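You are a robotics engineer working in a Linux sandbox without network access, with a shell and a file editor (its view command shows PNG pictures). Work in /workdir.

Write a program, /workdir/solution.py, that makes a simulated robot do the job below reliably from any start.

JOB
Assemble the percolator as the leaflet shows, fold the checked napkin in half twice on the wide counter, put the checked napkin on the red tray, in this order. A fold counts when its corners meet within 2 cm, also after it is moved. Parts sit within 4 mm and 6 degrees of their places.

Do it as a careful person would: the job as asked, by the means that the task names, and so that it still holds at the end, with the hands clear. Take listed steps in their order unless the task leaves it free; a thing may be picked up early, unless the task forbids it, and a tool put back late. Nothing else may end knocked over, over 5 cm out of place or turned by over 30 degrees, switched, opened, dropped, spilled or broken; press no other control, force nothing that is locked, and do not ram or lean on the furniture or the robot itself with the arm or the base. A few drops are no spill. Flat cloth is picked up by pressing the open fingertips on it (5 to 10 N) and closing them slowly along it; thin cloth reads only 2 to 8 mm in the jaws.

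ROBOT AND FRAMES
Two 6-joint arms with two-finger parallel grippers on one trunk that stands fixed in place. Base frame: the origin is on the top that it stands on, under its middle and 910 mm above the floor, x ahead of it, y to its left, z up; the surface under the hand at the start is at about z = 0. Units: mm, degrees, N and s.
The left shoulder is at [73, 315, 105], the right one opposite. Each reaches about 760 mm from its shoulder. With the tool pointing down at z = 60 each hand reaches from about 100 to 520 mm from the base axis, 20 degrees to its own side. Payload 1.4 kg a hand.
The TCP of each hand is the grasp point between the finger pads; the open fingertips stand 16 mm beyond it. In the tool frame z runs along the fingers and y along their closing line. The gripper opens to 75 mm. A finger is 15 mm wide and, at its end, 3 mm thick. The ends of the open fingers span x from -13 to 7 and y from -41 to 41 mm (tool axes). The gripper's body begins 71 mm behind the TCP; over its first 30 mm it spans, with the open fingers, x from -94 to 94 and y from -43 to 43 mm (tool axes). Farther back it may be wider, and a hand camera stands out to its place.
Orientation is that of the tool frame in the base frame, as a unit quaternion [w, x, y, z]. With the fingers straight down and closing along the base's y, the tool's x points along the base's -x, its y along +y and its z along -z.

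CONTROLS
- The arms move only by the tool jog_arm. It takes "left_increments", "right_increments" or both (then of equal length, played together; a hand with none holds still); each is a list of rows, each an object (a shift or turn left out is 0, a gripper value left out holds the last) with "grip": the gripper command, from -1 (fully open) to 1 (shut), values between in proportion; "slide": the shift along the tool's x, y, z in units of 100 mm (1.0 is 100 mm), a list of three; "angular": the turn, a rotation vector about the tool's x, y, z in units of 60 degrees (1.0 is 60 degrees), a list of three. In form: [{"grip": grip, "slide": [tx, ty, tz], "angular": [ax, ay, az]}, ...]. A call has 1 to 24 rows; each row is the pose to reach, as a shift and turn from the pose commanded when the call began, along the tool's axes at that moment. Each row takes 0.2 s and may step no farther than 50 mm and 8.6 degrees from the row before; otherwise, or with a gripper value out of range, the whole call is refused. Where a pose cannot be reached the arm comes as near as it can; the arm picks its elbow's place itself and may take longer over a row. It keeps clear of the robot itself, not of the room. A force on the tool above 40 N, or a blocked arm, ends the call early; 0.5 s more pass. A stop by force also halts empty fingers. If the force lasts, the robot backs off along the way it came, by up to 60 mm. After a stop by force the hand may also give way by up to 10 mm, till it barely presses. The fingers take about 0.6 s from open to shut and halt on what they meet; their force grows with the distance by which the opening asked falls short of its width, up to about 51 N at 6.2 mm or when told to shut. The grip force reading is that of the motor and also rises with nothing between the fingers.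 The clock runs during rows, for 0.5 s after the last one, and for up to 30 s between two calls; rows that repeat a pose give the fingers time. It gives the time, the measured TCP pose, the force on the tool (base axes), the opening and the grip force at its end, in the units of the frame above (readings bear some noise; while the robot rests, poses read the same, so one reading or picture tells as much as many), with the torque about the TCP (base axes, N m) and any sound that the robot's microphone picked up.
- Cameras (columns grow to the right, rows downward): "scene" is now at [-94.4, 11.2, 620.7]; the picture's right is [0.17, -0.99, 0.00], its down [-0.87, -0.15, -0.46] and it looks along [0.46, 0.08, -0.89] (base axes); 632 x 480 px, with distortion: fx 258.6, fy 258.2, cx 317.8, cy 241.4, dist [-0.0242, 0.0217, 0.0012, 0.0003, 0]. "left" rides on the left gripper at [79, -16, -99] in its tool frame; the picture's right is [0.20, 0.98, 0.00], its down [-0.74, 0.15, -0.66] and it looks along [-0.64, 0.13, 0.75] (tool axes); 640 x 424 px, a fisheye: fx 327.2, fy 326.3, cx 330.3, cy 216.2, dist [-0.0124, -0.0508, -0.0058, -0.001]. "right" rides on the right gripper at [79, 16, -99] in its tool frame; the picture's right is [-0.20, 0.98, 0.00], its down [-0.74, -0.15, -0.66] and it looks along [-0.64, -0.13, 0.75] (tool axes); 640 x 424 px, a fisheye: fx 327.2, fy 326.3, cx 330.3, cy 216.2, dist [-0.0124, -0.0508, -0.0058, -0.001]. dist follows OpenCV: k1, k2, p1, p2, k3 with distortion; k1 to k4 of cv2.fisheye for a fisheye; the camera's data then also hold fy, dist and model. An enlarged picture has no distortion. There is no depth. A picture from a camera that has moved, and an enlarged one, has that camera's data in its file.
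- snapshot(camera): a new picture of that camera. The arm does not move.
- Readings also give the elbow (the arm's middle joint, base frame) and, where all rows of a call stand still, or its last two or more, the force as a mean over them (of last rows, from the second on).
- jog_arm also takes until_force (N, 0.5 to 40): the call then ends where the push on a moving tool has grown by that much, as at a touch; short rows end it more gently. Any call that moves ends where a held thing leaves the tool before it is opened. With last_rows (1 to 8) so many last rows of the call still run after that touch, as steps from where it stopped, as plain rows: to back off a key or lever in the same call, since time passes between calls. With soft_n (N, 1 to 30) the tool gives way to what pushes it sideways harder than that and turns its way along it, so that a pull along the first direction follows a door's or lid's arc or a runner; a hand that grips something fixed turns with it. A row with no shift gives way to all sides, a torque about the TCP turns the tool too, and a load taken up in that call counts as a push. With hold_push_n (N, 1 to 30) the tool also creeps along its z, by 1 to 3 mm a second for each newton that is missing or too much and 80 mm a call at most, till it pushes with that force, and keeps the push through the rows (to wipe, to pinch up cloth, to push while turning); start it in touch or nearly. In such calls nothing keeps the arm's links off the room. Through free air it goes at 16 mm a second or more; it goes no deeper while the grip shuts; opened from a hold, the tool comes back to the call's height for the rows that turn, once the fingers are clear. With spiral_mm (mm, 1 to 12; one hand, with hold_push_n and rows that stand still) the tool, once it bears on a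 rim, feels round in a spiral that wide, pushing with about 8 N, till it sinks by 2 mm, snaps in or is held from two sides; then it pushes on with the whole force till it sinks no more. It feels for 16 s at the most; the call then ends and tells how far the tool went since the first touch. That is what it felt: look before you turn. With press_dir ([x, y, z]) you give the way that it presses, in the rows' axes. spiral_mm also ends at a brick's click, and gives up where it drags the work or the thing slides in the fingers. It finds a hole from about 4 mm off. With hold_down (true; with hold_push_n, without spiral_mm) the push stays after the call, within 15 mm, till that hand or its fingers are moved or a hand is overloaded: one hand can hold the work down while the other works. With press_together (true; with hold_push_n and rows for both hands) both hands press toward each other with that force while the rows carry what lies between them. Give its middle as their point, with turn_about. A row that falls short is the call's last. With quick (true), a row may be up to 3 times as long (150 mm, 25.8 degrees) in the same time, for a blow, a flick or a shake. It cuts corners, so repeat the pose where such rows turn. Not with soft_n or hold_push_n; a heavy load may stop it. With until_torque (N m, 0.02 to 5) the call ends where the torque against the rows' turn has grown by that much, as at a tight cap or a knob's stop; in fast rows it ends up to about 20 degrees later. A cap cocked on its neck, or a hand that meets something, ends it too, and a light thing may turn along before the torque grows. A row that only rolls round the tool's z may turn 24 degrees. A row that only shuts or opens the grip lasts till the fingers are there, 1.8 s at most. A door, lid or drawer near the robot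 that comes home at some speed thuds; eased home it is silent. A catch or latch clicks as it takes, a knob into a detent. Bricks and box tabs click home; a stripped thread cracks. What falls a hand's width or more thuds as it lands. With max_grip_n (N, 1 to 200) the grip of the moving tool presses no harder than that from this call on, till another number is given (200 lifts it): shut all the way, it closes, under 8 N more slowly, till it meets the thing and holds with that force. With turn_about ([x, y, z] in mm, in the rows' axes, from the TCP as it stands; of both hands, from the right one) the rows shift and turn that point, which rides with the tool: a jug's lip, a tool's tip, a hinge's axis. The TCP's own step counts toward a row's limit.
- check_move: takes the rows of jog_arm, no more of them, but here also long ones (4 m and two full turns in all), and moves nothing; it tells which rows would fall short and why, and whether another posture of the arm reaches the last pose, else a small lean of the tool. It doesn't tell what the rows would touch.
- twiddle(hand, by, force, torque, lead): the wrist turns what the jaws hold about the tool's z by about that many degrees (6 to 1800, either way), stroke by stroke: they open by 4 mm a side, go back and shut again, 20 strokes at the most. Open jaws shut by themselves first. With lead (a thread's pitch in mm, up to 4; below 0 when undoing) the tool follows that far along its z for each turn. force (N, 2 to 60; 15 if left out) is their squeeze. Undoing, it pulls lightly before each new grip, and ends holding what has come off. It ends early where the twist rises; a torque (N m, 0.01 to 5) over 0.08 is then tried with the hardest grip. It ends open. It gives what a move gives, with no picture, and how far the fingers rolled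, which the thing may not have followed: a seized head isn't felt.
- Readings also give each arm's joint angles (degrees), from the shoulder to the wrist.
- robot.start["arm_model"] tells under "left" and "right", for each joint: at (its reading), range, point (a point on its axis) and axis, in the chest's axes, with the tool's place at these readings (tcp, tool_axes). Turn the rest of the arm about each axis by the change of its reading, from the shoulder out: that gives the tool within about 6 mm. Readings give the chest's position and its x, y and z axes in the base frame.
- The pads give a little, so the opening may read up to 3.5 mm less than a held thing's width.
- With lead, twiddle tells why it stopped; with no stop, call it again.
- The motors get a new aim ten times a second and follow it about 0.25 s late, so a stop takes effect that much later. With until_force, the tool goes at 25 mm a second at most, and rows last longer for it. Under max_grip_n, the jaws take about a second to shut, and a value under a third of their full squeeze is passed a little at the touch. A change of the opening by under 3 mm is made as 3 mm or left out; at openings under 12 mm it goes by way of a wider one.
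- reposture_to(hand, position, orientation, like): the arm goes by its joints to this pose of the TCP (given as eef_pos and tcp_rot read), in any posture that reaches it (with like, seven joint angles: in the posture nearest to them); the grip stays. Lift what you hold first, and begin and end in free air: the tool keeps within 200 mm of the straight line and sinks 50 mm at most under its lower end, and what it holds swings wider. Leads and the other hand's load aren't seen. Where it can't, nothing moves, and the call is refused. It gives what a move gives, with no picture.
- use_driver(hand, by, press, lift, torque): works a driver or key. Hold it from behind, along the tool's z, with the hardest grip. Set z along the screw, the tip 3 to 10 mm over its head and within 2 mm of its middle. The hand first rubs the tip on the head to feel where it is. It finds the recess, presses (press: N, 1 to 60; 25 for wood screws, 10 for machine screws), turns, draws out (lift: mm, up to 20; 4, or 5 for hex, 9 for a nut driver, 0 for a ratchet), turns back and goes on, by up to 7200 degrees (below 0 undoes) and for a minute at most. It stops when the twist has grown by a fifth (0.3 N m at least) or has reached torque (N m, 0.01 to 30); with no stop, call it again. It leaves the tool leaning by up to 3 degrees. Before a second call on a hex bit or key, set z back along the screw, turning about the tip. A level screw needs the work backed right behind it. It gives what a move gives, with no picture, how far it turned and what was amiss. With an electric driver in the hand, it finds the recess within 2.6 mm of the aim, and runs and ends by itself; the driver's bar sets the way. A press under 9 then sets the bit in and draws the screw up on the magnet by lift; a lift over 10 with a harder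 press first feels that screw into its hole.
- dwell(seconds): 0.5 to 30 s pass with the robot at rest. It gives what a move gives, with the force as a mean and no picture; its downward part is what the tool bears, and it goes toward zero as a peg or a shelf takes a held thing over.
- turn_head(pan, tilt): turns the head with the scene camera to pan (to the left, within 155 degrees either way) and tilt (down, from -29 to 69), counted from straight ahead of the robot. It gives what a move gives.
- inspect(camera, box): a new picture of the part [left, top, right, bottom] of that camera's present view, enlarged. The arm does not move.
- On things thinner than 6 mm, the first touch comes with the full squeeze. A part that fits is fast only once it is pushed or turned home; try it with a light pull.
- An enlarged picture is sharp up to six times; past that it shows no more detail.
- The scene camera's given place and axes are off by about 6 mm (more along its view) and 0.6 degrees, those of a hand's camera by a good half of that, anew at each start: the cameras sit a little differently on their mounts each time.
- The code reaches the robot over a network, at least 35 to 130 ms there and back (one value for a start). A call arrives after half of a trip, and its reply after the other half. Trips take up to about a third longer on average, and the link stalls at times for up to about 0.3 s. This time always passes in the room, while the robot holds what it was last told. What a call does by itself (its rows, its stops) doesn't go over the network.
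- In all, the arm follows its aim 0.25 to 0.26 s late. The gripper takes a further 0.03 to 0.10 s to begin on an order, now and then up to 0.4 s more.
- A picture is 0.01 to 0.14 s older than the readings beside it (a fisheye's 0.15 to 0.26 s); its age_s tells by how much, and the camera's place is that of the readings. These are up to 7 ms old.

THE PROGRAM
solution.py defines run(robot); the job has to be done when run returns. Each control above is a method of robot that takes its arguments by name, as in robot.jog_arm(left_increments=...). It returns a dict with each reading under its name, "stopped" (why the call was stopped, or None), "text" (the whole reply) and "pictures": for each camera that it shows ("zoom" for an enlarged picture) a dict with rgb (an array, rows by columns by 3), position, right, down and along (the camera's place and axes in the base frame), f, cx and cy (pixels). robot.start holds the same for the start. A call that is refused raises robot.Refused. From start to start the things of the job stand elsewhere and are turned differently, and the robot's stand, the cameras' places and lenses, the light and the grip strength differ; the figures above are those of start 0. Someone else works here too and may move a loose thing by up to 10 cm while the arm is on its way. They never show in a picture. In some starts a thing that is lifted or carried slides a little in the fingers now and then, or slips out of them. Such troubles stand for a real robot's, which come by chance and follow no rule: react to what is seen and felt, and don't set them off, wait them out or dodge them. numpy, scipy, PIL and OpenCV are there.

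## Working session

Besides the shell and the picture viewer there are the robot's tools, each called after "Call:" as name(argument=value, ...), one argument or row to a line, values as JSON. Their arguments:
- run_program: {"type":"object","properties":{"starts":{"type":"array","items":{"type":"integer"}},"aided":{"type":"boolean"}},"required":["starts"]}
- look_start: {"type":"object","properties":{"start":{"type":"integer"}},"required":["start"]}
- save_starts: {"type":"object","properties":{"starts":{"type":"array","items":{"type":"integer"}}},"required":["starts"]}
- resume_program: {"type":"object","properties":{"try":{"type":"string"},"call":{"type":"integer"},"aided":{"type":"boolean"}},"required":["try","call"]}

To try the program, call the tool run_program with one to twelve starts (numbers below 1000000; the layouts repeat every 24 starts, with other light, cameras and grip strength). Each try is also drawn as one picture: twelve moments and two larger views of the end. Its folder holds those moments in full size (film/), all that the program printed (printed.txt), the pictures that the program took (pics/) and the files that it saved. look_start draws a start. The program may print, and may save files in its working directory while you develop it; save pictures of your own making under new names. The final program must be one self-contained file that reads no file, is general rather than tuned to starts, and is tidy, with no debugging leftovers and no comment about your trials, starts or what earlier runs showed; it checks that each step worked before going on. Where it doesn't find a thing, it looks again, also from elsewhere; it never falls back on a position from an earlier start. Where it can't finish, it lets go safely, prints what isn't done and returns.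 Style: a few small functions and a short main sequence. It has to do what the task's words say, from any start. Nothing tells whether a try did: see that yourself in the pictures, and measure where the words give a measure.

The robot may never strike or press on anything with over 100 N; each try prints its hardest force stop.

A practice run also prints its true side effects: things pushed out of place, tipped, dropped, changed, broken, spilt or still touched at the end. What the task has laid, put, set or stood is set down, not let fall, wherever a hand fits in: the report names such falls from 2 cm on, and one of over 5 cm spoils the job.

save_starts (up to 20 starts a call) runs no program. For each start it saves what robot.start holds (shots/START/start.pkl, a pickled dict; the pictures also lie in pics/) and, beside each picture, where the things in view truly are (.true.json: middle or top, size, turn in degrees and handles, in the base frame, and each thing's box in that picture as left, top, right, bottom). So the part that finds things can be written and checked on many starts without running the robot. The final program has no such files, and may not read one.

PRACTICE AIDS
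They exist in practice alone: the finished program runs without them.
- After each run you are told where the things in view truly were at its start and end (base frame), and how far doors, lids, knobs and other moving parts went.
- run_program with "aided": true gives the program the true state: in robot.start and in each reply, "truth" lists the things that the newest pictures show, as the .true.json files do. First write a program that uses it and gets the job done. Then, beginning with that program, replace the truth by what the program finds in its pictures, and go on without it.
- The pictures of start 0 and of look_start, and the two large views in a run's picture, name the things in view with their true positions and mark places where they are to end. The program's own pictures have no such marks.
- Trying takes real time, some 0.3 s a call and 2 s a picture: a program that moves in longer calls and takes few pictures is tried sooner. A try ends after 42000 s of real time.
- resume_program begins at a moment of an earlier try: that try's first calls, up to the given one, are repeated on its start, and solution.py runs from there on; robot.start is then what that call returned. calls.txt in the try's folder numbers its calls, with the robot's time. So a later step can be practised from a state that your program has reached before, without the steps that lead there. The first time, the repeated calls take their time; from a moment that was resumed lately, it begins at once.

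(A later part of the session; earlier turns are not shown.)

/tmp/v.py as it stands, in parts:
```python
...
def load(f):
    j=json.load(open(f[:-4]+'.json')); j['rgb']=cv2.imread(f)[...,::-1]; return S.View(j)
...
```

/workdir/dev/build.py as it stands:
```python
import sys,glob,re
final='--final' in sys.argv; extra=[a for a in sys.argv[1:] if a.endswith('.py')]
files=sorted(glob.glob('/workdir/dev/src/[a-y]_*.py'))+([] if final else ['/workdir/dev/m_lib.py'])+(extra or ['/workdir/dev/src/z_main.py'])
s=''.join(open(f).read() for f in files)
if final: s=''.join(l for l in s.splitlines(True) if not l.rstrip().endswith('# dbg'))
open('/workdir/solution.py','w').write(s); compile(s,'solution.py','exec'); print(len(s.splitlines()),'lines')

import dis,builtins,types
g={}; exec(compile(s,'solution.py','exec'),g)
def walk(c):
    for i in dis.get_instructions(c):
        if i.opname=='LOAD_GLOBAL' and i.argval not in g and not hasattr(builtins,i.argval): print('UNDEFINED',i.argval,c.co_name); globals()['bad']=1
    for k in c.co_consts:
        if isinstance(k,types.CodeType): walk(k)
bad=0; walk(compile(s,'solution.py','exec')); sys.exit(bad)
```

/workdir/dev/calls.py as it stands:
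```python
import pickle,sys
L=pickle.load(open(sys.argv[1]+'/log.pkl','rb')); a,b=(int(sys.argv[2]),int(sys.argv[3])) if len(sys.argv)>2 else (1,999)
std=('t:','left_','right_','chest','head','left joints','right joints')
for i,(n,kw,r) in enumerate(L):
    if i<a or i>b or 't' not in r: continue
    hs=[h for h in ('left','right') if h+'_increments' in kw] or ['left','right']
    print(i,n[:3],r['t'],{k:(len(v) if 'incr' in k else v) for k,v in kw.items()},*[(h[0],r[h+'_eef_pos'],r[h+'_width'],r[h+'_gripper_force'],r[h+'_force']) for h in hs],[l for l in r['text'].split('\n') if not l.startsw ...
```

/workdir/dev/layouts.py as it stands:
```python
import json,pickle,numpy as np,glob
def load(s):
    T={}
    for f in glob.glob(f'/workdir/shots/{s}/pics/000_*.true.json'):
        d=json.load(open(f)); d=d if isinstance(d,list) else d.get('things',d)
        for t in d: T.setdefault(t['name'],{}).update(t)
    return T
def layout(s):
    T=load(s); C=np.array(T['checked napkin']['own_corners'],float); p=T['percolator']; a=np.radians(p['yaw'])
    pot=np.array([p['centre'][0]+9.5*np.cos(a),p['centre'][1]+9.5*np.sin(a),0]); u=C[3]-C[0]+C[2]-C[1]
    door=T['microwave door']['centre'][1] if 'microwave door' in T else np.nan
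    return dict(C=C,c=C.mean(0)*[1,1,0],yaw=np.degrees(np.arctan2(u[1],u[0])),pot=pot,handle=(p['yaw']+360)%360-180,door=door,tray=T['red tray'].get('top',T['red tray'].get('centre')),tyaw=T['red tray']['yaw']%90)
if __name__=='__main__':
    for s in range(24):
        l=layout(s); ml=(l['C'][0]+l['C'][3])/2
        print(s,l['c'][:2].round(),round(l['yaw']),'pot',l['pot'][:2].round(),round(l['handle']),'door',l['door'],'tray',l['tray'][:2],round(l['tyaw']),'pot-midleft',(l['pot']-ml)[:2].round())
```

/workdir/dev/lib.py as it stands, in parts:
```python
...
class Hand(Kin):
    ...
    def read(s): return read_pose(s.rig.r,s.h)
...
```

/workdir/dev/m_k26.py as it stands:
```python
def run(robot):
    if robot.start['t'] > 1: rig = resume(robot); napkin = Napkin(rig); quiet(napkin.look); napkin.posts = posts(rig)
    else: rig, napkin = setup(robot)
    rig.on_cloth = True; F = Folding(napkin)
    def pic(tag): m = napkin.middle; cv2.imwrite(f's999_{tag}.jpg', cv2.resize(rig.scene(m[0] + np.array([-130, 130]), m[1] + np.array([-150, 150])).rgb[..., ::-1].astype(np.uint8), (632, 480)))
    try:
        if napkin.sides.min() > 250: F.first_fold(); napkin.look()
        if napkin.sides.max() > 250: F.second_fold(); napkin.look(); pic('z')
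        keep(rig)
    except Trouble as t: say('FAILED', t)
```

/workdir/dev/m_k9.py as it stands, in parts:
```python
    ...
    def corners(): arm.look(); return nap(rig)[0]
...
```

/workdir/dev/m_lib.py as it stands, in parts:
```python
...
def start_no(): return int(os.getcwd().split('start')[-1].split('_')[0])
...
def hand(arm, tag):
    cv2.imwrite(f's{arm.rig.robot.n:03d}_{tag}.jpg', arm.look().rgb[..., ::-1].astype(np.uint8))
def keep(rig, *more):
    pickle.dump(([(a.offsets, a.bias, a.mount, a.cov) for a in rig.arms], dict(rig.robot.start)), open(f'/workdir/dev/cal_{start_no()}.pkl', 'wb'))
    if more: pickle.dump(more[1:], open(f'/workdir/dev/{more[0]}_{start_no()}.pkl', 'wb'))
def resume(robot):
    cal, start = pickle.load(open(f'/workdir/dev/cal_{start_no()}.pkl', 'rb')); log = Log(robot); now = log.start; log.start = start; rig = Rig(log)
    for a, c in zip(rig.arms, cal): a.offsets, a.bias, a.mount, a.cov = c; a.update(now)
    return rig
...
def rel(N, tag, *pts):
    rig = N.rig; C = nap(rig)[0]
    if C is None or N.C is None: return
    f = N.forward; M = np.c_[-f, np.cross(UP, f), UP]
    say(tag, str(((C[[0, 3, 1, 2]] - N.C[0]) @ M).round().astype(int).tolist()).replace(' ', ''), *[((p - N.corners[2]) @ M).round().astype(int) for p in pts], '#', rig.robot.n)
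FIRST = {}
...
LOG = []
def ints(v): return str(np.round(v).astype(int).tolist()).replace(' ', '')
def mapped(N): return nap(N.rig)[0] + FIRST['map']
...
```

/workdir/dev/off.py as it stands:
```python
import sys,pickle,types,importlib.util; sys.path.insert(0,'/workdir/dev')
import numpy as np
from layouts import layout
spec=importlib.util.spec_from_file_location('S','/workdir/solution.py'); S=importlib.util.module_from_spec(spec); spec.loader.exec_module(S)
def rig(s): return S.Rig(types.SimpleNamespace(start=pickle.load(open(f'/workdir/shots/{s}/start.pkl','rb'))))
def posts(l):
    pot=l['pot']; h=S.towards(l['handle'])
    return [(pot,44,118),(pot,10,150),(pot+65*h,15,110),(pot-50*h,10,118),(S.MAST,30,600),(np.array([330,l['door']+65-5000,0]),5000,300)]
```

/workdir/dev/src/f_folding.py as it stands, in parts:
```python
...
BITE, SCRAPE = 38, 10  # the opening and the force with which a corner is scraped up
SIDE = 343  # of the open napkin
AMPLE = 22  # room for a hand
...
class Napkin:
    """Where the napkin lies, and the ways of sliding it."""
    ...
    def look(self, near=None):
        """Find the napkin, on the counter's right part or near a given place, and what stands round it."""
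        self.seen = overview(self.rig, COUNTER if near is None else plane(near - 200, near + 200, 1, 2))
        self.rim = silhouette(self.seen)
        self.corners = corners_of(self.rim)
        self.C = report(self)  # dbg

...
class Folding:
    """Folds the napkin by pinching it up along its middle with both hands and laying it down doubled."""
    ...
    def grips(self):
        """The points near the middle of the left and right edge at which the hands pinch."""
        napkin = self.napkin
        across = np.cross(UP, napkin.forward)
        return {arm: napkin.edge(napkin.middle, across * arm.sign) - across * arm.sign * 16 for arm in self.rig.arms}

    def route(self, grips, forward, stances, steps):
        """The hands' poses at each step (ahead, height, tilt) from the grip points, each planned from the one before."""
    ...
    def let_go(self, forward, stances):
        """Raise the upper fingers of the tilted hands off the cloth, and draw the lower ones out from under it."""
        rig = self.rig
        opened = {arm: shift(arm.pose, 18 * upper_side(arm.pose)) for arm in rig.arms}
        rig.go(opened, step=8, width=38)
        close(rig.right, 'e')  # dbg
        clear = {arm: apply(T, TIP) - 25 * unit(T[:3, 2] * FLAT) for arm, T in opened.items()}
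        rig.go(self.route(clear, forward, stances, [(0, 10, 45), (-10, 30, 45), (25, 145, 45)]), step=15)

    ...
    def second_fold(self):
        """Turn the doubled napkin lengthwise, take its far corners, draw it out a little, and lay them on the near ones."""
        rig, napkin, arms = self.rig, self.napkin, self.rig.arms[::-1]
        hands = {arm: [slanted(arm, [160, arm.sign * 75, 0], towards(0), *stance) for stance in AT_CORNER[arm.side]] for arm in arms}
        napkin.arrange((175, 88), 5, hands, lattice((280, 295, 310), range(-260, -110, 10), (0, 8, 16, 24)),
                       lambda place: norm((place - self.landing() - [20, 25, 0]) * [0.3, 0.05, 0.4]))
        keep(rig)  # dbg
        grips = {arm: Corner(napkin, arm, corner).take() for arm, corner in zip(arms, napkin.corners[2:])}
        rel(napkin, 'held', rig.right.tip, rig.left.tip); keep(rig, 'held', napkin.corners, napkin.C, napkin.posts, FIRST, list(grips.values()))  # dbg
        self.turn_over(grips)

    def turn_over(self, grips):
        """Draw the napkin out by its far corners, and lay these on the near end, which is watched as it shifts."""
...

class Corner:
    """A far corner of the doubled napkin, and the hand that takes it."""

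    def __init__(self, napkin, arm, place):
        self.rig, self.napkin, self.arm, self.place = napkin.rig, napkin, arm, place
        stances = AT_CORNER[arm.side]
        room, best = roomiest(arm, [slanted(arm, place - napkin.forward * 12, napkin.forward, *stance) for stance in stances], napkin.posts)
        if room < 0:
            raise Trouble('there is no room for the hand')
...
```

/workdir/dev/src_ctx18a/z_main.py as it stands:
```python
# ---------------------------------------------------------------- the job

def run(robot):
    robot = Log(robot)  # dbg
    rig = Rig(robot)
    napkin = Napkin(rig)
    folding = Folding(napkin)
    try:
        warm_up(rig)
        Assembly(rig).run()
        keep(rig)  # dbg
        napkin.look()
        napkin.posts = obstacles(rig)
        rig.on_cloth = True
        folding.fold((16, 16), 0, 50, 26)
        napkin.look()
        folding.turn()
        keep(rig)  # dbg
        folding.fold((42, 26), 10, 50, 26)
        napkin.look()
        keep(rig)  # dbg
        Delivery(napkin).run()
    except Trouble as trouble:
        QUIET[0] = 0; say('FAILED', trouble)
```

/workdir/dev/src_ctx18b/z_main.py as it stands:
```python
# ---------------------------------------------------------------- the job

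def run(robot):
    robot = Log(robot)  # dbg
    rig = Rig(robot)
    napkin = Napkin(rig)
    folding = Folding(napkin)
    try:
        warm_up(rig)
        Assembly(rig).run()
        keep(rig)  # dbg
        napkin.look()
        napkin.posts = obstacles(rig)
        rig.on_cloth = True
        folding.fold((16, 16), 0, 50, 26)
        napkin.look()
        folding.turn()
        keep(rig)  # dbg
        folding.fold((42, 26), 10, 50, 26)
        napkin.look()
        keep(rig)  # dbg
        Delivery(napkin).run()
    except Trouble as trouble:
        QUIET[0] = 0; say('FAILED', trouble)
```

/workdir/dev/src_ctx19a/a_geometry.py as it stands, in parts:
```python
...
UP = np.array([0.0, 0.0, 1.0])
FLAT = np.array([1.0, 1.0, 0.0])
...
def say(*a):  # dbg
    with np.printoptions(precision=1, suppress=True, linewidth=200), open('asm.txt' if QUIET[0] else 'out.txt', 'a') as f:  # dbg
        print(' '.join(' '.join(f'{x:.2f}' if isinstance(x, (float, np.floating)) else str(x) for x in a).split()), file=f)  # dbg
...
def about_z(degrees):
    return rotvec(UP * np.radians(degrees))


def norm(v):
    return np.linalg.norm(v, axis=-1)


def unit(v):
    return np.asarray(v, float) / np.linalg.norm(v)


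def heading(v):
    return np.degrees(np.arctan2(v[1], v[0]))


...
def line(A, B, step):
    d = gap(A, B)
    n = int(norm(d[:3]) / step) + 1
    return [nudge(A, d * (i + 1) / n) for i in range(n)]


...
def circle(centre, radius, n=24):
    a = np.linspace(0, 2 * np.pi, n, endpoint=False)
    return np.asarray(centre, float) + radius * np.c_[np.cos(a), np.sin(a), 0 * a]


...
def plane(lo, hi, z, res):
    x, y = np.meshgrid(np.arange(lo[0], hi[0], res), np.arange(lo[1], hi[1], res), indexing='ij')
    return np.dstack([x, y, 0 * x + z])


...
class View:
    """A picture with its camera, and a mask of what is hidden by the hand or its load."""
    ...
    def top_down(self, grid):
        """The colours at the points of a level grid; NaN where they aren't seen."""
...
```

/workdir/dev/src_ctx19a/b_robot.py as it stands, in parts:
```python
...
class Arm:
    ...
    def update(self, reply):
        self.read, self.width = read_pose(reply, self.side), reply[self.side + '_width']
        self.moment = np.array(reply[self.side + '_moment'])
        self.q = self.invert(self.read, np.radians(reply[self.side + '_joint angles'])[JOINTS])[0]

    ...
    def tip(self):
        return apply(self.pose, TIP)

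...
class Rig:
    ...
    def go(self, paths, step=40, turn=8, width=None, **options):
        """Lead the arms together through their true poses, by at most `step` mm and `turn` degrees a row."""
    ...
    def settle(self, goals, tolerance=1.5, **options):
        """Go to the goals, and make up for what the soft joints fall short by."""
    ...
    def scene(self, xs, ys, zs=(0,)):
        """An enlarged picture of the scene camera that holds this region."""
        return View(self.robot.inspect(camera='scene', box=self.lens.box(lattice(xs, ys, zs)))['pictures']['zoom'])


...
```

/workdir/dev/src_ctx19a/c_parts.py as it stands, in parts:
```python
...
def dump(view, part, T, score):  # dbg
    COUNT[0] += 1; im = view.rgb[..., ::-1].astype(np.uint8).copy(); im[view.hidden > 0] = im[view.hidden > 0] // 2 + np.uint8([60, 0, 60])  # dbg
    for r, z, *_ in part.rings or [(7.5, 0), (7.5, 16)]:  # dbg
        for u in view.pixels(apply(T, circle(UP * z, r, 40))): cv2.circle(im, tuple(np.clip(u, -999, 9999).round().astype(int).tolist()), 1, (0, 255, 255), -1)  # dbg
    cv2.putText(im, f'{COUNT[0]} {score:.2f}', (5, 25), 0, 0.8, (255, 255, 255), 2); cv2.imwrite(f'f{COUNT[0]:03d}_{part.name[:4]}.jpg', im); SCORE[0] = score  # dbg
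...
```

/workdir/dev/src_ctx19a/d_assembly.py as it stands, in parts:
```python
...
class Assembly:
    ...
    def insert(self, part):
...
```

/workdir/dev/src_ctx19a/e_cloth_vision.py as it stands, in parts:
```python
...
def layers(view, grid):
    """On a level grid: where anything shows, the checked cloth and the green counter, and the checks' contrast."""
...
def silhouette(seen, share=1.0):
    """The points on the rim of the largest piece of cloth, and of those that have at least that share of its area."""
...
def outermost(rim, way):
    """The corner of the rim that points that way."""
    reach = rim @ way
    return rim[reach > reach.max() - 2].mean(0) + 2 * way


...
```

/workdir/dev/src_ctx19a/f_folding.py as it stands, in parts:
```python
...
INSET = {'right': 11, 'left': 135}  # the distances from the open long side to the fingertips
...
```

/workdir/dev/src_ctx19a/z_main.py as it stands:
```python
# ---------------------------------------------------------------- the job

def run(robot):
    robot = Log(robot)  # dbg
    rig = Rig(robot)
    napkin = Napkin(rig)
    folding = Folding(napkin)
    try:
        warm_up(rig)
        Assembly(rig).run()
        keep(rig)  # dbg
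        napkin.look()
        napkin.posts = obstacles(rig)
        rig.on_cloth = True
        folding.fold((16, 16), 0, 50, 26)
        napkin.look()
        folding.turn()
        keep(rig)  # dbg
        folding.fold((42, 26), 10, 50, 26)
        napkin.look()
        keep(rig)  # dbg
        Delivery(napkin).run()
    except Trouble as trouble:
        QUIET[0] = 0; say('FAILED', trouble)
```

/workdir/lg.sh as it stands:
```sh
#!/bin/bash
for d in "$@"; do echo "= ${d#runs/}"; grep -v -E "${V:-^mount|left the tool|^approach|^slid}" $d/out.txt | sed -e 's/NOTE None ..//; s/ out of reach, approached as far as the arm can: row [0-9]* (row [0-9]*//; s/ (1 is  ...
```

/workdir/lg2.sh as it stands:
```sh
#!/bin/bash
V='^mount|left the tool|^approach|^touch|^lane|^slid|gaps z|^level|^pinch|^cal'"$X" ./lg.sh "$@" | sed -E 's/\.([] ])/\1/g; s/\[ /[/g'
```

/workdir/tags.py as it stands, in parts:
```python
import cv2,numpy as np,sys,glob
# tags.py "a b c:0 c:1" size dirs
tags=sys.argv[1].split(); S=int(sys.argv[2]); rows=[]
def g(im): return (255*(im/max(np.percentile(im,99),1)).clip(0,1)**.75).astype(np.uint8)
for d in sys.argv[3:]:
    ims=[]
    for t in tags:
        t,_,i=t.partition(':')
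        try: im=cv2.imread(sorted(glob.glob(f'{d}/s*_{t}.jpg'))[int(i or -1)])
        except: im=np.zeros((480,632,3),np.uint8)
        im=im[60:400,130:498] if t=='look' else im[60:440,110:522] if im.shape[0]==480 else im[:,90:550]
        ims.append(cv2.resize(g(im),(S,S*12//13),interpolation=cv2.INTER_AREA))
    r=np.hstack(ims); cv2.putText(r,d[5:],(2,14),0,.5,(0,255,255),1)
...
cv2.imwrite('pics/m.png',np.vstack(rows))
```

```bash
cd /workdir && cp dev/cal_7_pre2.pkl dev/cal_7.pkl; python3 dev/build.py dev/m_k26.py
```

```text
1620 lines
```

Call:
resume_program(
  try="132_start7",
  call=135,
  aided=true,
)

```text
start 7: the program ran to its end; ended at 301 s after 115 calls; force stops 0; side effects: none; picture: runs/136_start7/film.png
truly, at the start (base frame, mm): percolator middle [326.0, 106.0, 58.0], turned -173.0 degrees; pump stem middle [414.0, 278.0, 56.0], turned -81.0 degrees; coil spring middle [348.0, 333.0, 12.0], turned -81.0 degrees; coffee strainer middle [400.0, 404.0, 22.0], turned -81.0 degrees; spreader disc middle [270.0, 384.0, 10.0], turned -81.0 degrees; percolator lid middle [297.0, 262.0, 24.0], turned -81.0 degrees; checked napkin middle [375.0, -177.0, 0.0], its own corners [[173.0, -30.0, 1.0], [229.0, -368.0, 1.0], [568.0, -318.0, 1.0], [511.0, 20.0, 1.0]], 100% lying open; wide counter top [400.0, 70.0, 0.0], turned -90.0 degrees; red tray top [345.0, 328.0, 4.0], turned -81.0 degrees; red tray middle [345.0, 328.0, 6.0], turned -81.0 degrees; microwave door middle [481.0, -493.0, 144.0], turned to 0.0 degrees (shut 0.0, open 100.0); microwave time dial middle [236.0, -468.0, 149.0], turned to 0.0 degrees (shut 0.0, open 330.0); microwave stop button middle [258.0, -477.0, 47.0], slid to -0.0 (shut 0.0, open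 2.0); percolator leaflet middle [659.0, 262.0, 133.0], turned -88.0 degrees; microwave start button middle [214.0, -477.0, 47.0], slid to -0.0 (shut 0.0, open 2.0); microwave turntable middle [472.0, -663.0, 49.0], turned to 0.0 degrees (shut 0.0, open 90.0)
truly, at the end (base frame, mm): percolator middle [326.0, 106.0, 58.0], turned -173.0 degrees; pump stem middle [414.0, 278.0, 56.0], turned -81.0 degrees; coil spring middle [348.0, 333.0, 12.0], turned -81.0 degrees; coffee strainer middle [400.0, 404.0, 22.0], turned -81.0 degrees; spreader disc middle [270.0, 384.0, 10.0], turned -81.0 degrees; percolator lid middle [297.0, 262.0, 24.0], turned -81.0 degrees; checked napkin middle [342.0, -162.0, 6.0], its own corners [[328.0, -237.0, 8.0], [271.0, -246.0, 1.0], [264.0, -245.0, 2.0], [230.0, -198.0, 1.0]], 26% lying open; wide counter top [400.0, 70.0, 0.0], turned -90.0 degrees; red tray top [345.0, 328.0, 4.0], turned -81.0 degrees; microwave time dial middle [236.0, -468.0, 149.0], turned to 0.0 degrees (shut 0.0, open 330.0); microwave door middle [481.0, -493.0, 144.0], turned to -0.0 degrees (shut 0.0, open 100.0); microwave stop button middle [258.0, -477.0, 47.0], slid to -0.0 (shut 0.0, open 2.0); microwave start button middle [214.0, -477.0, 47.0], slid to -0.0 (shut 0.0, open 2.0); glass dish middle [425.0, -678.0, 296.0], turned 180.0 degrees; red tray middle [345.0, 328.0, 6.0], turned -81.0 degrees
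truly, parts that move: microwave door turns from 0 (shut) to 100 (open) degrees: 0 at the start, 0 to 0 on the way, -0 at the end; microwave time dial turns from 0 (shut) to 330 (open) degrees: 0 at the start, 0 to 0 on the way, 0 at the end; microwave stop button slides from 0 (shut) to 2 (open) mm: -0 at the start, -0 to -0 on the way, -0 at the end; microwave start button slides from 0 (shut) to 2 (open) mm: -0 at the start, -0 to -0 on the way, -0 at the end; microwave turntable turns from 0 (shut) to 90 (open) degrees: 0 at the start, 0 to 0 on the way, 0 at the end; toaster cancel button slides from 0 (shut) to 2 (open) mm: -0 at the start, -0 to -0 on the way, -0 at the end
```

```bash
cd /workdir; ./lg2.sh runs/136*; python3 tags.py "b c B C R:0 R:2 R:4 L:0 L:2 l e z" 320 runs/136*
```

```text
= 136_start7
arr 305 -150 -6 18 > 295 -160 0 22
scrape r [4,0,(-23,6),(-42,25)] 1.50 16 [[-8,-45,52],[-2,-1,0]]
scrape r [5,1,(-21,10),(-31,25)] 2.10 41 [[-2,-2,4],[4,-1,-12]]
scrape l [4,-1,(-27,4),(-51,34)] 1.70 44
held [[28,10,29],[33,-1,40],[328,-2,0],[335,-2,1]] [26 26 22] [31 130 17] # 76
trk [504,-223,149] D [-2,0,4] N [285,-230] err [0,-6]
trk [416,-230,139] D [-4,1,5] N [284,-229] err [-2,-5]
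trk [353,-221,110] D [-5,1,5] N [284,-229] err [-2,-7]
trk [321,-222,70] D [-5,0,6] N [284,-230] err [-1,-5]
trk [300,-224,26] D [-12,-8,-1] N [284,-230] err [-1,-5]
trk [301,-225,30] D [-12,-9,-1] N [284,-230] err [-1,-5]
down [[176,-1,50],[181,-15,56],[180,-7,0],[187,-7,1]] [173 6 13] # 108
len 163 89 0
look [353 -158] -7 [185 166] gaps 58 65 106 7 63 58 [[55,1],[-1,-15],[-8,-14],[-47,28]] z 48 # 114
```

View /workdir/pics/m.png

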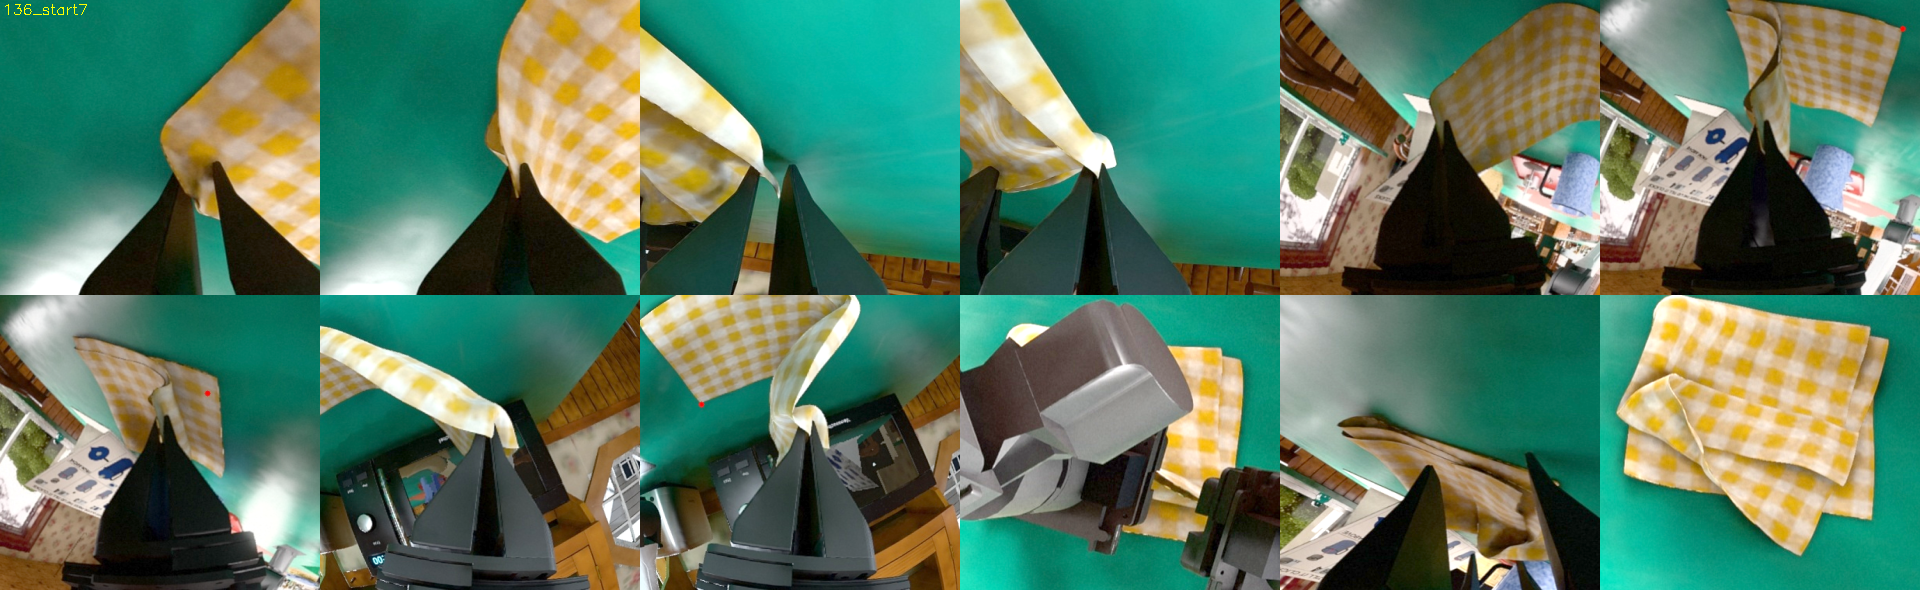

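```bash
cd /workdir; cat dev/m_k28.py; python3 - <<'E'
import pickle,numpy as np
for f in ('cal_7_pre2','cal_7'):
    c=pickle.load(open(f'/workdir/dev/{f}.pkl','rb'))[0]
    for a in c: print(np.degrees(a[0]).round(1),a[1].round(1))
E
grep touch runs/136*/out.txt | tr '\n' ' '
```

```text
def run(robot):
    rig = resume(robot); napkin = Napkin(rig); napkin.corners, napkin.C, napkin.posts, first = pickle.load(open(f'/workdir/dev/held_{start_no()}.pkl', 'rb')); FIRST.update(first)
    rig.on_cloth = True; F = Folding(napkin)
    def pic(tag): m = napkin.middle; cv2.imwrite(f's999_{tag}.jpg', cv2.resize(rig.scene(m[0] + np.array([-130, 130]), m[1] + np.array([-150, 150])).rgb[..., ::-1].astype(np.uint8), (632, 480)))
    try: F.turn_over(); napkin.look(); pic('z')
    except Trouble as t: say('FAILED', t)
[-1.5  0.4  1.1  0.5  1.5 -0.4] [9.4 0.7 0.8]
[ 1.  -0.1 -0.  -2.  -0.5 -2.9] [ 9.7 11.2  0.4]
[-1.8 -1.2  3.   1.4  1.1 -0.5] [ -1.2  -0.5 -14.1]
[ 1.5 -1.   1.6 -1.8 -0.2 -2.3] [15.3 10.7 -3.3]
touch right 1.83 touch right 0.29 touch left -2.47 touch left 18.39 touch right 12.01 
```

```bash
cd /workdir && for d in runs/13[12]_*; do echo $d $(sed -n '/^pinch/,/^look/p' $d/out.txt | grep touch | head -2 | tr '\n' ' ') '|' $(sed -n '/^held/,/^down/p' $d/out.txt | grep "touch\|trk" | tail -5 | cut -d' ' -f1-4 | tr '\n' ' '); done; python3 dev/calls.py runs/136_start7 95 101 2>&1 | cut -c1-250; sed -n 228,240p runs/136_start7/calls.txt | cut -c1-200
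```

```text
runs/131_start1 touch left 4.35 touch right 3.12 |
runs/131_start113 touch left -0.48 touch right 0.71 |
runs/131_start14 touch left 1.03 touch right 3.72 |
runs/131_start2 touch left 0.54 touch right 3.31 |
runs/131_start20 touch left -3.23 touch right -5.25 | trk [323,-182,15] D [-14,0,13] touch left 7.68 touch right 5.61 trk [322,-183,31] D [-16,-4,10] trk [298,-184,15] D [-16,-4,10]
runs/131_start7 touch left 1.76 touch right -2.76 |
runs/132_start1 touch left 6.41 touch right 2.92 | trk [331,-302,16] D [-8,1,-5] touch left 10.95 touch right 4.77 trk [327,-299,30] D [-8,-3,-8] trk [317,-312,16] D [-7,-3,-8]
runs/132_start113 touch left -0.29 touch right 3.70 | trk [339,-229,14] D [-12,4,4] touch left 8.29 touch right 1.21 trk [338,-229,31] D [-11,3,4] trk [318,-241,15] D [-11,3,4]
runs/132_start14 touch left 1.31 touch right 1.72 | trk [232,-347,17] D [-9,-2,-7] touch left 27.37 touch right 11.03 trk [229,-345,26] D [-8,1,-18] trk [220,-350,13] D [-9,0,-18]
runs/132_start16 touch left -1.02 touch right 1.53 |
runs/132_start2 touch left 6.05 touch right 12.06 |
runs/132_start7 touch left 0.93 touch right -2.90 |
Traceback (most recent call last):
  File "/workdir/dev/calls.py", line 2, in <module>
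    L=pickle.load(open(sys.argv[1]+'/log.pkl','rb')); a,b=(int(sys.argv[2]),int(sys.argv[3])) if len(sys.argv)>2 else (1,999)
                  ~~~~^^^^^^^^^^^^^^^^^^^^^^^^^^^^^
FileNotFoundError: [Errno 2] No such file or directory: 'runs/136_start7/log.pkl'
228 279.1 s jog_arm
229 279.8 s jog_arm
230 280.6 s jog_arm
231 282.3 s jog_arm
232 284.1 s jog_arm
233 285.2 s jog_arm
234 285.2 s snapshot
235 285.3 s snapshot
236 287.1 s jog_arm
237 287.8 s jog_arm
238 287.9 s snapshot
239 287.9 s snapshot
240 288.0 s snapshot
```

```bash
cd /workdir && python3 - <<'E'
p='dev/m_lib.py'; s=open(p).read()
s=s.replace("""    if more: pickle.dump(more[1:], open(f'/workdir/dev/{more[0]}_{start_no()}.pkl', 'wb'))""","""    if more: pickle.dump(more[1:], open(f'/workdir/dev/{more[0]}_{start_no()}.pkl', 'wb'))
    pickle.dump(([(a.offsets, a.bias, a.mount, a.cov) for a in rig.arms], more), open(f'/workdir/dev/st/{start_no()}_{rig.robot.t:.1f}.pkl', 'wb'))""")
s=s.replace("""    for a, c in zip(rig.arms, cal): a.offsets""","""    import glob; fs = glob.glob(f'/workdir/dev/st/{start_no()}_*.pkl'); off = lambda f: abs(float(f[:-4].split('_')[-1]) - now['t'])
    if fs and off(min(fs, key=off)) < 1.5: cal, rig.more = pickle.load(open(min(fs, key=off), 'rb')); say('resumed with stored state')
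    for a, c in zip(rig.arms, cal): a.offsets""")
open(p,'w').write(s)
E
mkdir -p dev/st; cat > dev/m_k34.py <<'E'
def run(robot):
    rig = resume(robot); napkin = Napkin(rig); napkin.corners, napkin.C, napkin.posts, first, g = pickle.load(open(f'/workdir/dev/held_{start_no()}.pkl', 'rb')); FIRST.update(first)
    rig.on_cloth = True; F = Folding(napkin); arms = rig.arms[::-1]; grips = dict(zip(arms, g)); f = napkin.forward; left = np.cross(UP, f); stances = dict.fromkeys(arms, (20, 0, 0)); V = []
    say('span', norm(g[0] - g[1]), napkin.sides)
    try:
        rig.go(F.route(grips, f, stances, [(-30, 60, 20), (-10, 95, 30)]), step=12)
        for z in (110, 130):
            rig.go(F.route(grips, f, stances, [(50, z, 35)]), step=12)
            end = napkin.middle - f * 20
            rim = silhouette(layers(rig.scene(end[0] + np.array([-110, 110]), end[1] + np.array([-160, 160])), plane(end - 170, end + 170, 1, 1)))
            N = outermost(rim, about_z(-140) @ f); say('out', *[ints([(a.tip - N) @ f, (a.tip - N) @ left, a.tip[2]]) for a in arms], ints(N), ints(mapped(napkin)[2]))
            for a in (170, 130, 105, 80):
                tips = {arm: N + left * (14 + (grips[arm] - g[0]) @ left) for arm in arms}
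                rig.go(F.route(tips, f, stances, [(a, z, 20)]), step=12)
                views = [arm.look() for arm in arms] + [rig.scene(N[0] + np.array([-30, 230]), N[1] + np.array([-70, 230]))]
                V.append((z, a, N, f, [(v.rgb.astype(np.uint8), v.pose, v.f, v.centre, v.model, v.k, v.hidden) for v in views], [arm.pose for arm in arms]))
                say(z, a, *[ints([(b.tip - N) @ f, (b.tip - N) @ left, b.tip[2]]) for b in arms], ints(mapped(napkin)[[0, 3, 1, 2]] - N))
    except Trouble as t: say('FAILED', t)
    pickle.dump(V, open('V.pkl', 'wb'))
E
cat > /tmp/w.py <<'E'
import sys,glob,cv2; sys.path.insert(0,'/workdir/dev')
from off import *
V=pickle.load(open(sys.argv[1]+'/V.pkl','rb')); cols=[]
def mk(t):
    v=S.View.__new__(S.View); v.rgb=t[0].astype(np.float32); v.pose,v.f,v.centre,v.model,v.k,v.hidden=t[1:]; return v
for z,a,N,f,views,poses in V:
    l=np.cross(S.UP,f); u=np.arange(230,-20,-1.); w=np.arange(205,-35,-1.); ims=[]
    for t in views:
        im=np.nan_to_num(mk(t).top_down(N+u[:,None,None]*f+w[None,:,None]*l+S.UP*3))[...,::-1]; im=np.ascontiguousarray((im*min(255/np.percentile(im,99),2)).clip(0,255).astype(np.uint8))
        for c in (0,168): cv2.line(im,(0,230-c),(240,230-c),(0,0,255),1)
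        ims.append(im)
    for t in views[:2]: ims.append(cv2.resize(t[0][:300,130:490,::-1],(240,200),interpolation=cv2.INTER_AREA))
    cv2.putText(ims[0],f'z{z} a{a}',(2,14),0,.5,(255,255,255),1); cols.append(np.vstack(ims))
cv2.imwrite('/workdir/pics/m.png',np.hstack(cols))
E
cp dev/cal_7_pre2.pkl dev/cal_7.pkl; python3 dev/build.py dev/m_k34.py
```

```text
1632 lines
```

Call:
resume_program(
  try="136_start7",
  call=211,
  aided=true,
)

```text
start 7: the program ran to its end; ended at 292 s after 37 calls; force stops 0; side effects: gingham napkin is still touched; picture: runs/137_start7/film.png
truly, at the start (base frame, mm): percolator middle [326.0, 106.0, 58.0], turned -173.0 degrees; pump stem middle [414.0, 278.0, 56.0], turned -81.0 degrees; coil spring middle [348.0, 333.0, 12.0], turned -81.0 degrees; coffee strainer middle [400.0, 404.0, 22.0], turned -81.0 degrees; spreader disc middle [270.0, 384.0, 10.0], turned -81.0 degrees; percolator lid middle [297.0, 262.0, 24.0], turned -81.0 degrees; checked napkin middle [375.0, -177.0, 0.0], its own corners [[173.0, -30.0, 1.0], [229.0, -368.0, 1.0], [568.0, -318.0, 1.0], [511.0, 20.0, 1.0]], 100% lying open; wide counter top [400.0, 70.0, 0.0], turned -90.0 degrees; red tray top [345.0, 328.0, 4.0], turned -81.0 degrees; red tray middle [345.0, 328.0, 6.0], turned -81.0 degrees; microwave door middle [481.0, -493.0, 144.0], turned to 0.0 degrees (shut 0.0, open 100.0); microwave time dial middle [236.0, -468.0, 149.0], turned to 0.0 degrees (shut 0.0, open 330.0); microwave stop button middle [258.0, -477.0, 47.0], slid to -0.0 (shut 0.0, open 2.0); percolator leaflet middle [659.0, 262.0, 133.0], turned -88.0 degrees; microwave start button middle [214.0, -477.0, 47.0], slid to -0.0 (shut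 0.0, open 2.0); microwave turntable middle [472.0, -663.0, 49.0], turned to 0.0 degrees (shut 0.0, open 90.0)
truly, at the end (base frame, mm): percolator middle [326.0, 106.0, 58.0], turned -173.0 degrees; pump stem middle [414.0, 278.0, 56.0], turned -81.0 degrees; coffee strainer middle [400.0, 404.0, 22.0], turned -81.0 degrees; spreader disc middle [270.0, 384.0, 10.0], turned -81.0 degrees; percolator lid middle [297.0, 262.0, 24.0], turned -81.0 degrees; checked napkin middle [330.0, -178.0, 48.0], its own corners [[327.0, -258.0, 142.0], [258.0, -262.0, 1.0], [251.0, -263.0, 2.0], [321.0, -269.0, 153.0]], 24% lying open; wide counter top [400.0, 70.0, 0.0], turned -90.0 degrees; microwave time dial middle [236.0, -468.0, 149.0], turned to 0.0 degrees (shut 0.0, open 330.0); microwave stop button middle [258.0, -477.0, 47.0], slid to -0.0 (shut 0.0, open 2.0); microwave start button middle [214.0, -477.0, 47.0], slid to -0.0 (shut 0.0, open 2.0); microwave door middle [481.0, -493.0, 144.0], turned to -0.0 degrees (shut 0.0, open 100.0); toaster cancel button middle [-10.0, -495.0, 38.0], slid to -0.0 (shut 0.0, open 2.0); microwave turntable middle [472.0, -663.0, 49.0], turned to 0.0 degrees (shut 0.0, open 90.0)
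truly, parts that move: microwave door turns from 0 (shut) to 100 (open) degrees: 0 at the start, 0 to 0 on the way, -0 at the end; microwave time dial turns from 0 (shut) to 330 (open) degrees: 0 at the start, 0 to 0 on the way, 0 at the end; microwave stop button slides from 0 (shut) to 2 (open) mm: -0 at the start, -0 to -0 on the way, -0 at the end; microwave start button slides from 0 (shut) to 2 (open) mm: -0 at the start, -0 to -0 on the way, -0 at the end; microwave turntable turns from 0 (shut) to 90 (open) degrees: 0 at the start, 0 to 0 on the way, 0 at the end; toaster cancel button slides from 0 (shut) to 2 (open) mm: -0 at the start, -0 to -0 on the way, -0 at the end
```

```bash
cd /workdir; ./lg2.sh runs/137*; python3 /tmp/w.py runs/137*
```

```text
= 137_start7
span 124.96 [337.7 159.9]
out [241,45,114] [234,152,118] [262,-246,0] [261,-241,2]
110 170 [173,20,111] [177,133,114] [[169,2,121],[163,-8,133],[6,6,1],[-1,6,2]]
110 130 [130,17,112] [131,132,108] [[126,4,122],[120,-6,133],[6,6,1],[-1,6,2]]
110 105 [104,17,112] [105,133,114] [[100,6,121],[94,-5,132],[6,6,1],[-1,6,2]]
110 80 [80,15,114] [79,132,113] [[76,7,123],[70,-5,133],[6,6,1],[-1,6,2]]
out [230,45,122] [222,166,124] [268,-247,0] [269,-242,2]
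130 170 [175,17,132] [176,136,129] [[170,-1,141],[164,-11,153],[5,5,1],[-1,5,2]]
130 130 [132,14,132] [132,134,132] [[127,0,142],[121,-10,153],[5,5,1],[-1,5,2]]
130 105 [105,17,131] [106,137,132] [[101,7,141],[95,-3,152],[6,5,1],[-1,5,2]]
130 80 [80,16,131] [80,136,133] [[76,9,142],[70,-2,153],[7,5,1],[0,4,2]]
```

View /workdir/pics/m.png

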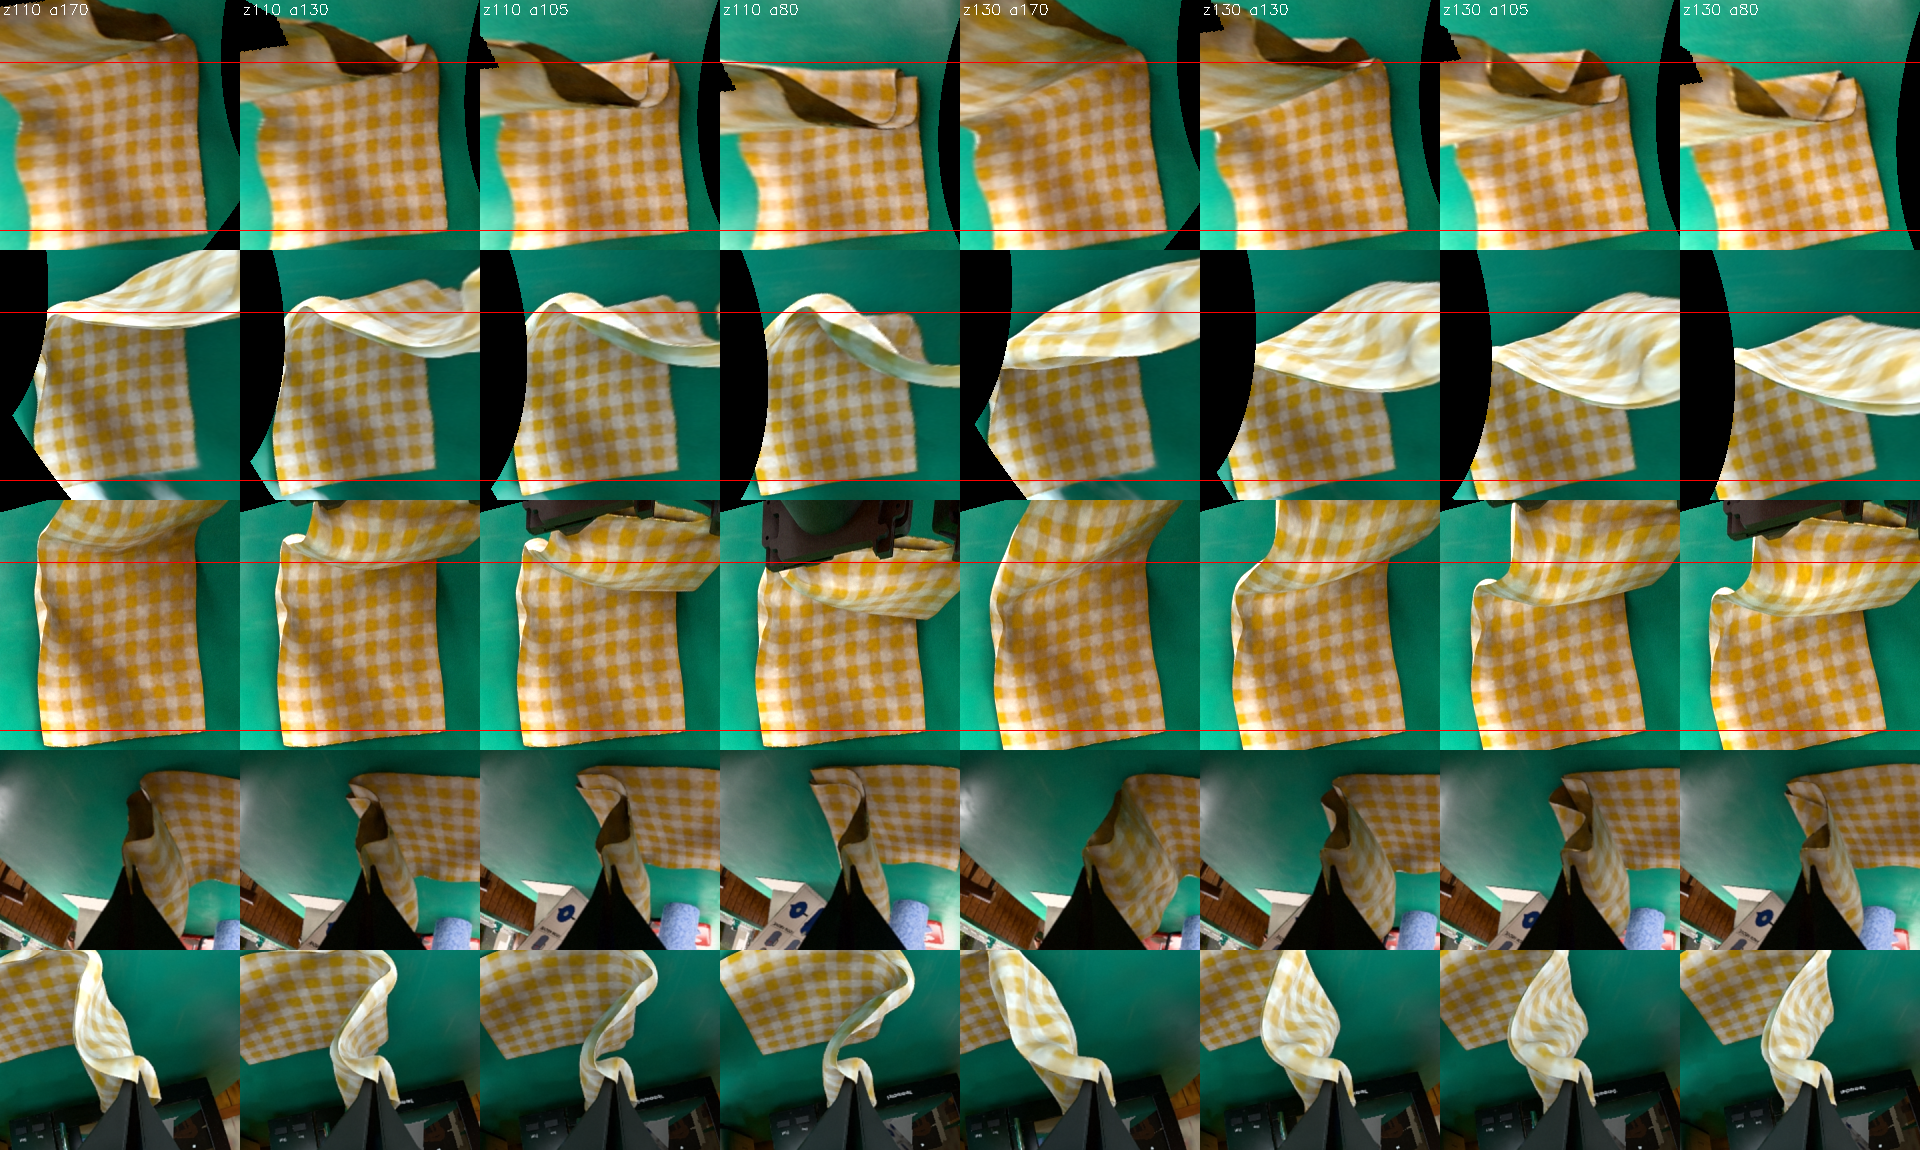

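```bash
cd /workdir; python3 - <<'E'
p='dev/src/f_folding.py'; s=open(p).read()
a=s.index("        self.turn_over(grips)"); b=s.index("class Corner:")
s=s[:a]+'''        Flip(self, grips).run()


class Flip:
    """Turns the far half over by its held corners. Where the crease forms decides whether the corners meet."""

    def __init__(self, folding, grips):
        self.folding, self.rig, self.grips = folding, folding.rig, grips
        self.forward, self.stances = folding.napkin.forward, dict.fromkeys(grips, (20, 0, 0))
        self.corner = None  # the loose corner of the lying half
        self.V = []  # dbg

    def draw_out(self, steps):
        """Drag the napkin forward by its raised end, and look where that leaves the other end."""
        rig, end = self.rig, self.folding.napkin.middle - self.forward * 20
        rig.go(self.folding.route(self.grips, self.forward, self.stances, steps), step=12)
        view = rig.scene(end[0] + np.array([-110, 110]), end[1] + np.array([-160, 160]))
        self.corner = outermost(silhouette(layers(view, plane(end - 170, end + 170, 1, 1))), about_z(-140) @ self.forward)
        self.forward = unit((rig.right.tip - self.corner - np.cross(UP, self.forward) * INSET) * FLAT)
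        say('out', round(heading(self.forward)), ints(self.corner), *[ints([(a.tip - self.corner) @ self.forward, a.tip[2]]) for a in self.grips])  # dbg

    def hover(self, ahead, heights, tilt=20):
        """Hold the corners that far ahead of the lying end."""
        left, first = np.cross(UP, self.forward), self.grips[self.rig.right]
        tips = {arm: self.corner + left * (INSET + norm(p - first)) + UP * z for (arm, p), z in zip(self.grips.items(), heights)}
        paths = self.folding.route(tips, self.forward, self.stances, [(ahead, 0, tilt)])
        self.rig.settle({arm: path[0] for arm, path in paths.items()}, 5, step=12)

    def excess(self, arm):
        """How much too long the lying half is on this hand's side."""
        middle = self.corner + about_z(45) @ self.forward * 120
        v = arm.look()  # dbg
        rim = silhouette(layers(v, plane(middle - 150, middle + 150, 2, 1)), 0.1)
        crease, end = (outermost(rim, about_z(angle * arm.sign) @ self.forward) for angle in (42, 140))
        if arm is self.rig.right and norm(end - self.corner) < 20:
            self.corner = end
        warp(self, arm, v, crease, end)  # dbg
        return (crease - end) @ self.forward - SIDE / 2

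    def run(self):
        rig, lift, ahead = self.rig, LIFT, 155
        steps = [(-30, 60, 20), (-10, 95, 30)]
        for _ in range(3):
            self.draw_out(steps + [(60, lift, 35)])
            self.hover(ahead, (LIFT, lift))
            excess = self.excess(rig.left) - 5
            if abs(excess) < 12:
                break
            steps, lift = [(65, 75, 35)], lift + np.clip(0.6 * excess, -20, 20)
        while self.excess(rig.right) > 12 and ahead > 80:
            ahead -= 9
            self.hover(ahead, (LIFT, lift))
        self.hover(ahead - 45, (60, 60), 30)
        self.excess(rig.right); self.excess(rig.left)
        self.hover(ahead - 98, (16, 24), 40)
        hand(rig.right, 'd'); hand(rig.left, 'd'); say('lay', *LOG); rel(self.folding.napkin, 'down', rig.right.tip); keep(rig, 'down', self.forward)  # dbg
        self.folding.let_go(self.forward, self.stances)


'''+s[b:]
s=s.replace("SIDE = 343","LIFT, INSET = 110, 14  # where the fingertips hold a corner: over the counter while the crease forms, and in from the side\nSIDE = 343")
s=s.replace("[(0, 10, 45), (-10, 30, 45), (25, 145, 45)]","[(0, 10, 45), (-14, 32, 45), (10, 145, 45)]")
open(p,'w').write(s)
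open('dev/m_lib.py','a').write('''
def warp(F, arm, v, crease, end):
    f = F.forward; l = np.cross(UP, f); N = F.corner; u = np.arange(230, -30, -1.); w = np.arange(215, -45, -1.)
    im = np.ascontiguousarray(np.nan_to_num(v.top_down(N + u[:, None, None] * f + w[None, :, None] * l + UP * 2))[..., ::-1].astype(np.uint8))
    for p in (crease, end): cv2.circle(im, (int(215 - (p - N) @ l), int(230 - (p - N) @ f)), 3, (0, 0, 255), -1)
    t = f'{arm.side[0]}{(arm.tip - N) @ f:.0f}/{arm.tip[2]:.0f}:{(crease - end) @ f:.0f}'; LOG.append(t); cv2.putText(im, t, (2, 250), 0, .6, (255, 255, 255), 1)
    cv2.imwrite(f's{F.rig.robot.n:03d}_{arm.side[0].upper()}.jpg', im)
''')
p='tags.py'; s=open(p).read()
s=s.replace("im=im[60:400,130:498] if t=='look'","im=im if im.shape[0]==260 else im[60:400,130:498] if t=='look'")
open(p,'w').write(s)
E
cat > dev/m_k28.py <<'E'
def run(robot):
    rig = resume(robot); napkin = Napkin(rig); napkin.corners, napkin.C, napkin.posts, first, g = rig.more[1:] if hasattr(rig, 'more') else pickle.load(open(f'/workdir/dev/held_{start_no()}.pkl', 'rb')); FIRST.update(first)
    rig.on_cloth = True; F = Folding(napkin)
    def pic(tag): m = napkin.middle; cv2.imwrite(f's999_{tag}.jpg', cv2.resize(rig.scene(m[0] + np.array([-130, 130]), m[1] + np.array([-150, 150])).rgb[..., ::-1].astype(np.uint8), (632, 480)))
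    try: Flip(F, dict(zip(rig.arms[::-1], g))).run(); napkin.look(); pic('z')
    except Trouble as t: say('FAILED', t, *LOG)
E
cp dev/cal_7_pre2.pkl dev/cal_7.pkl; python3 dev/build.py dev/m_k28.py
```

```text
1653 lines
```

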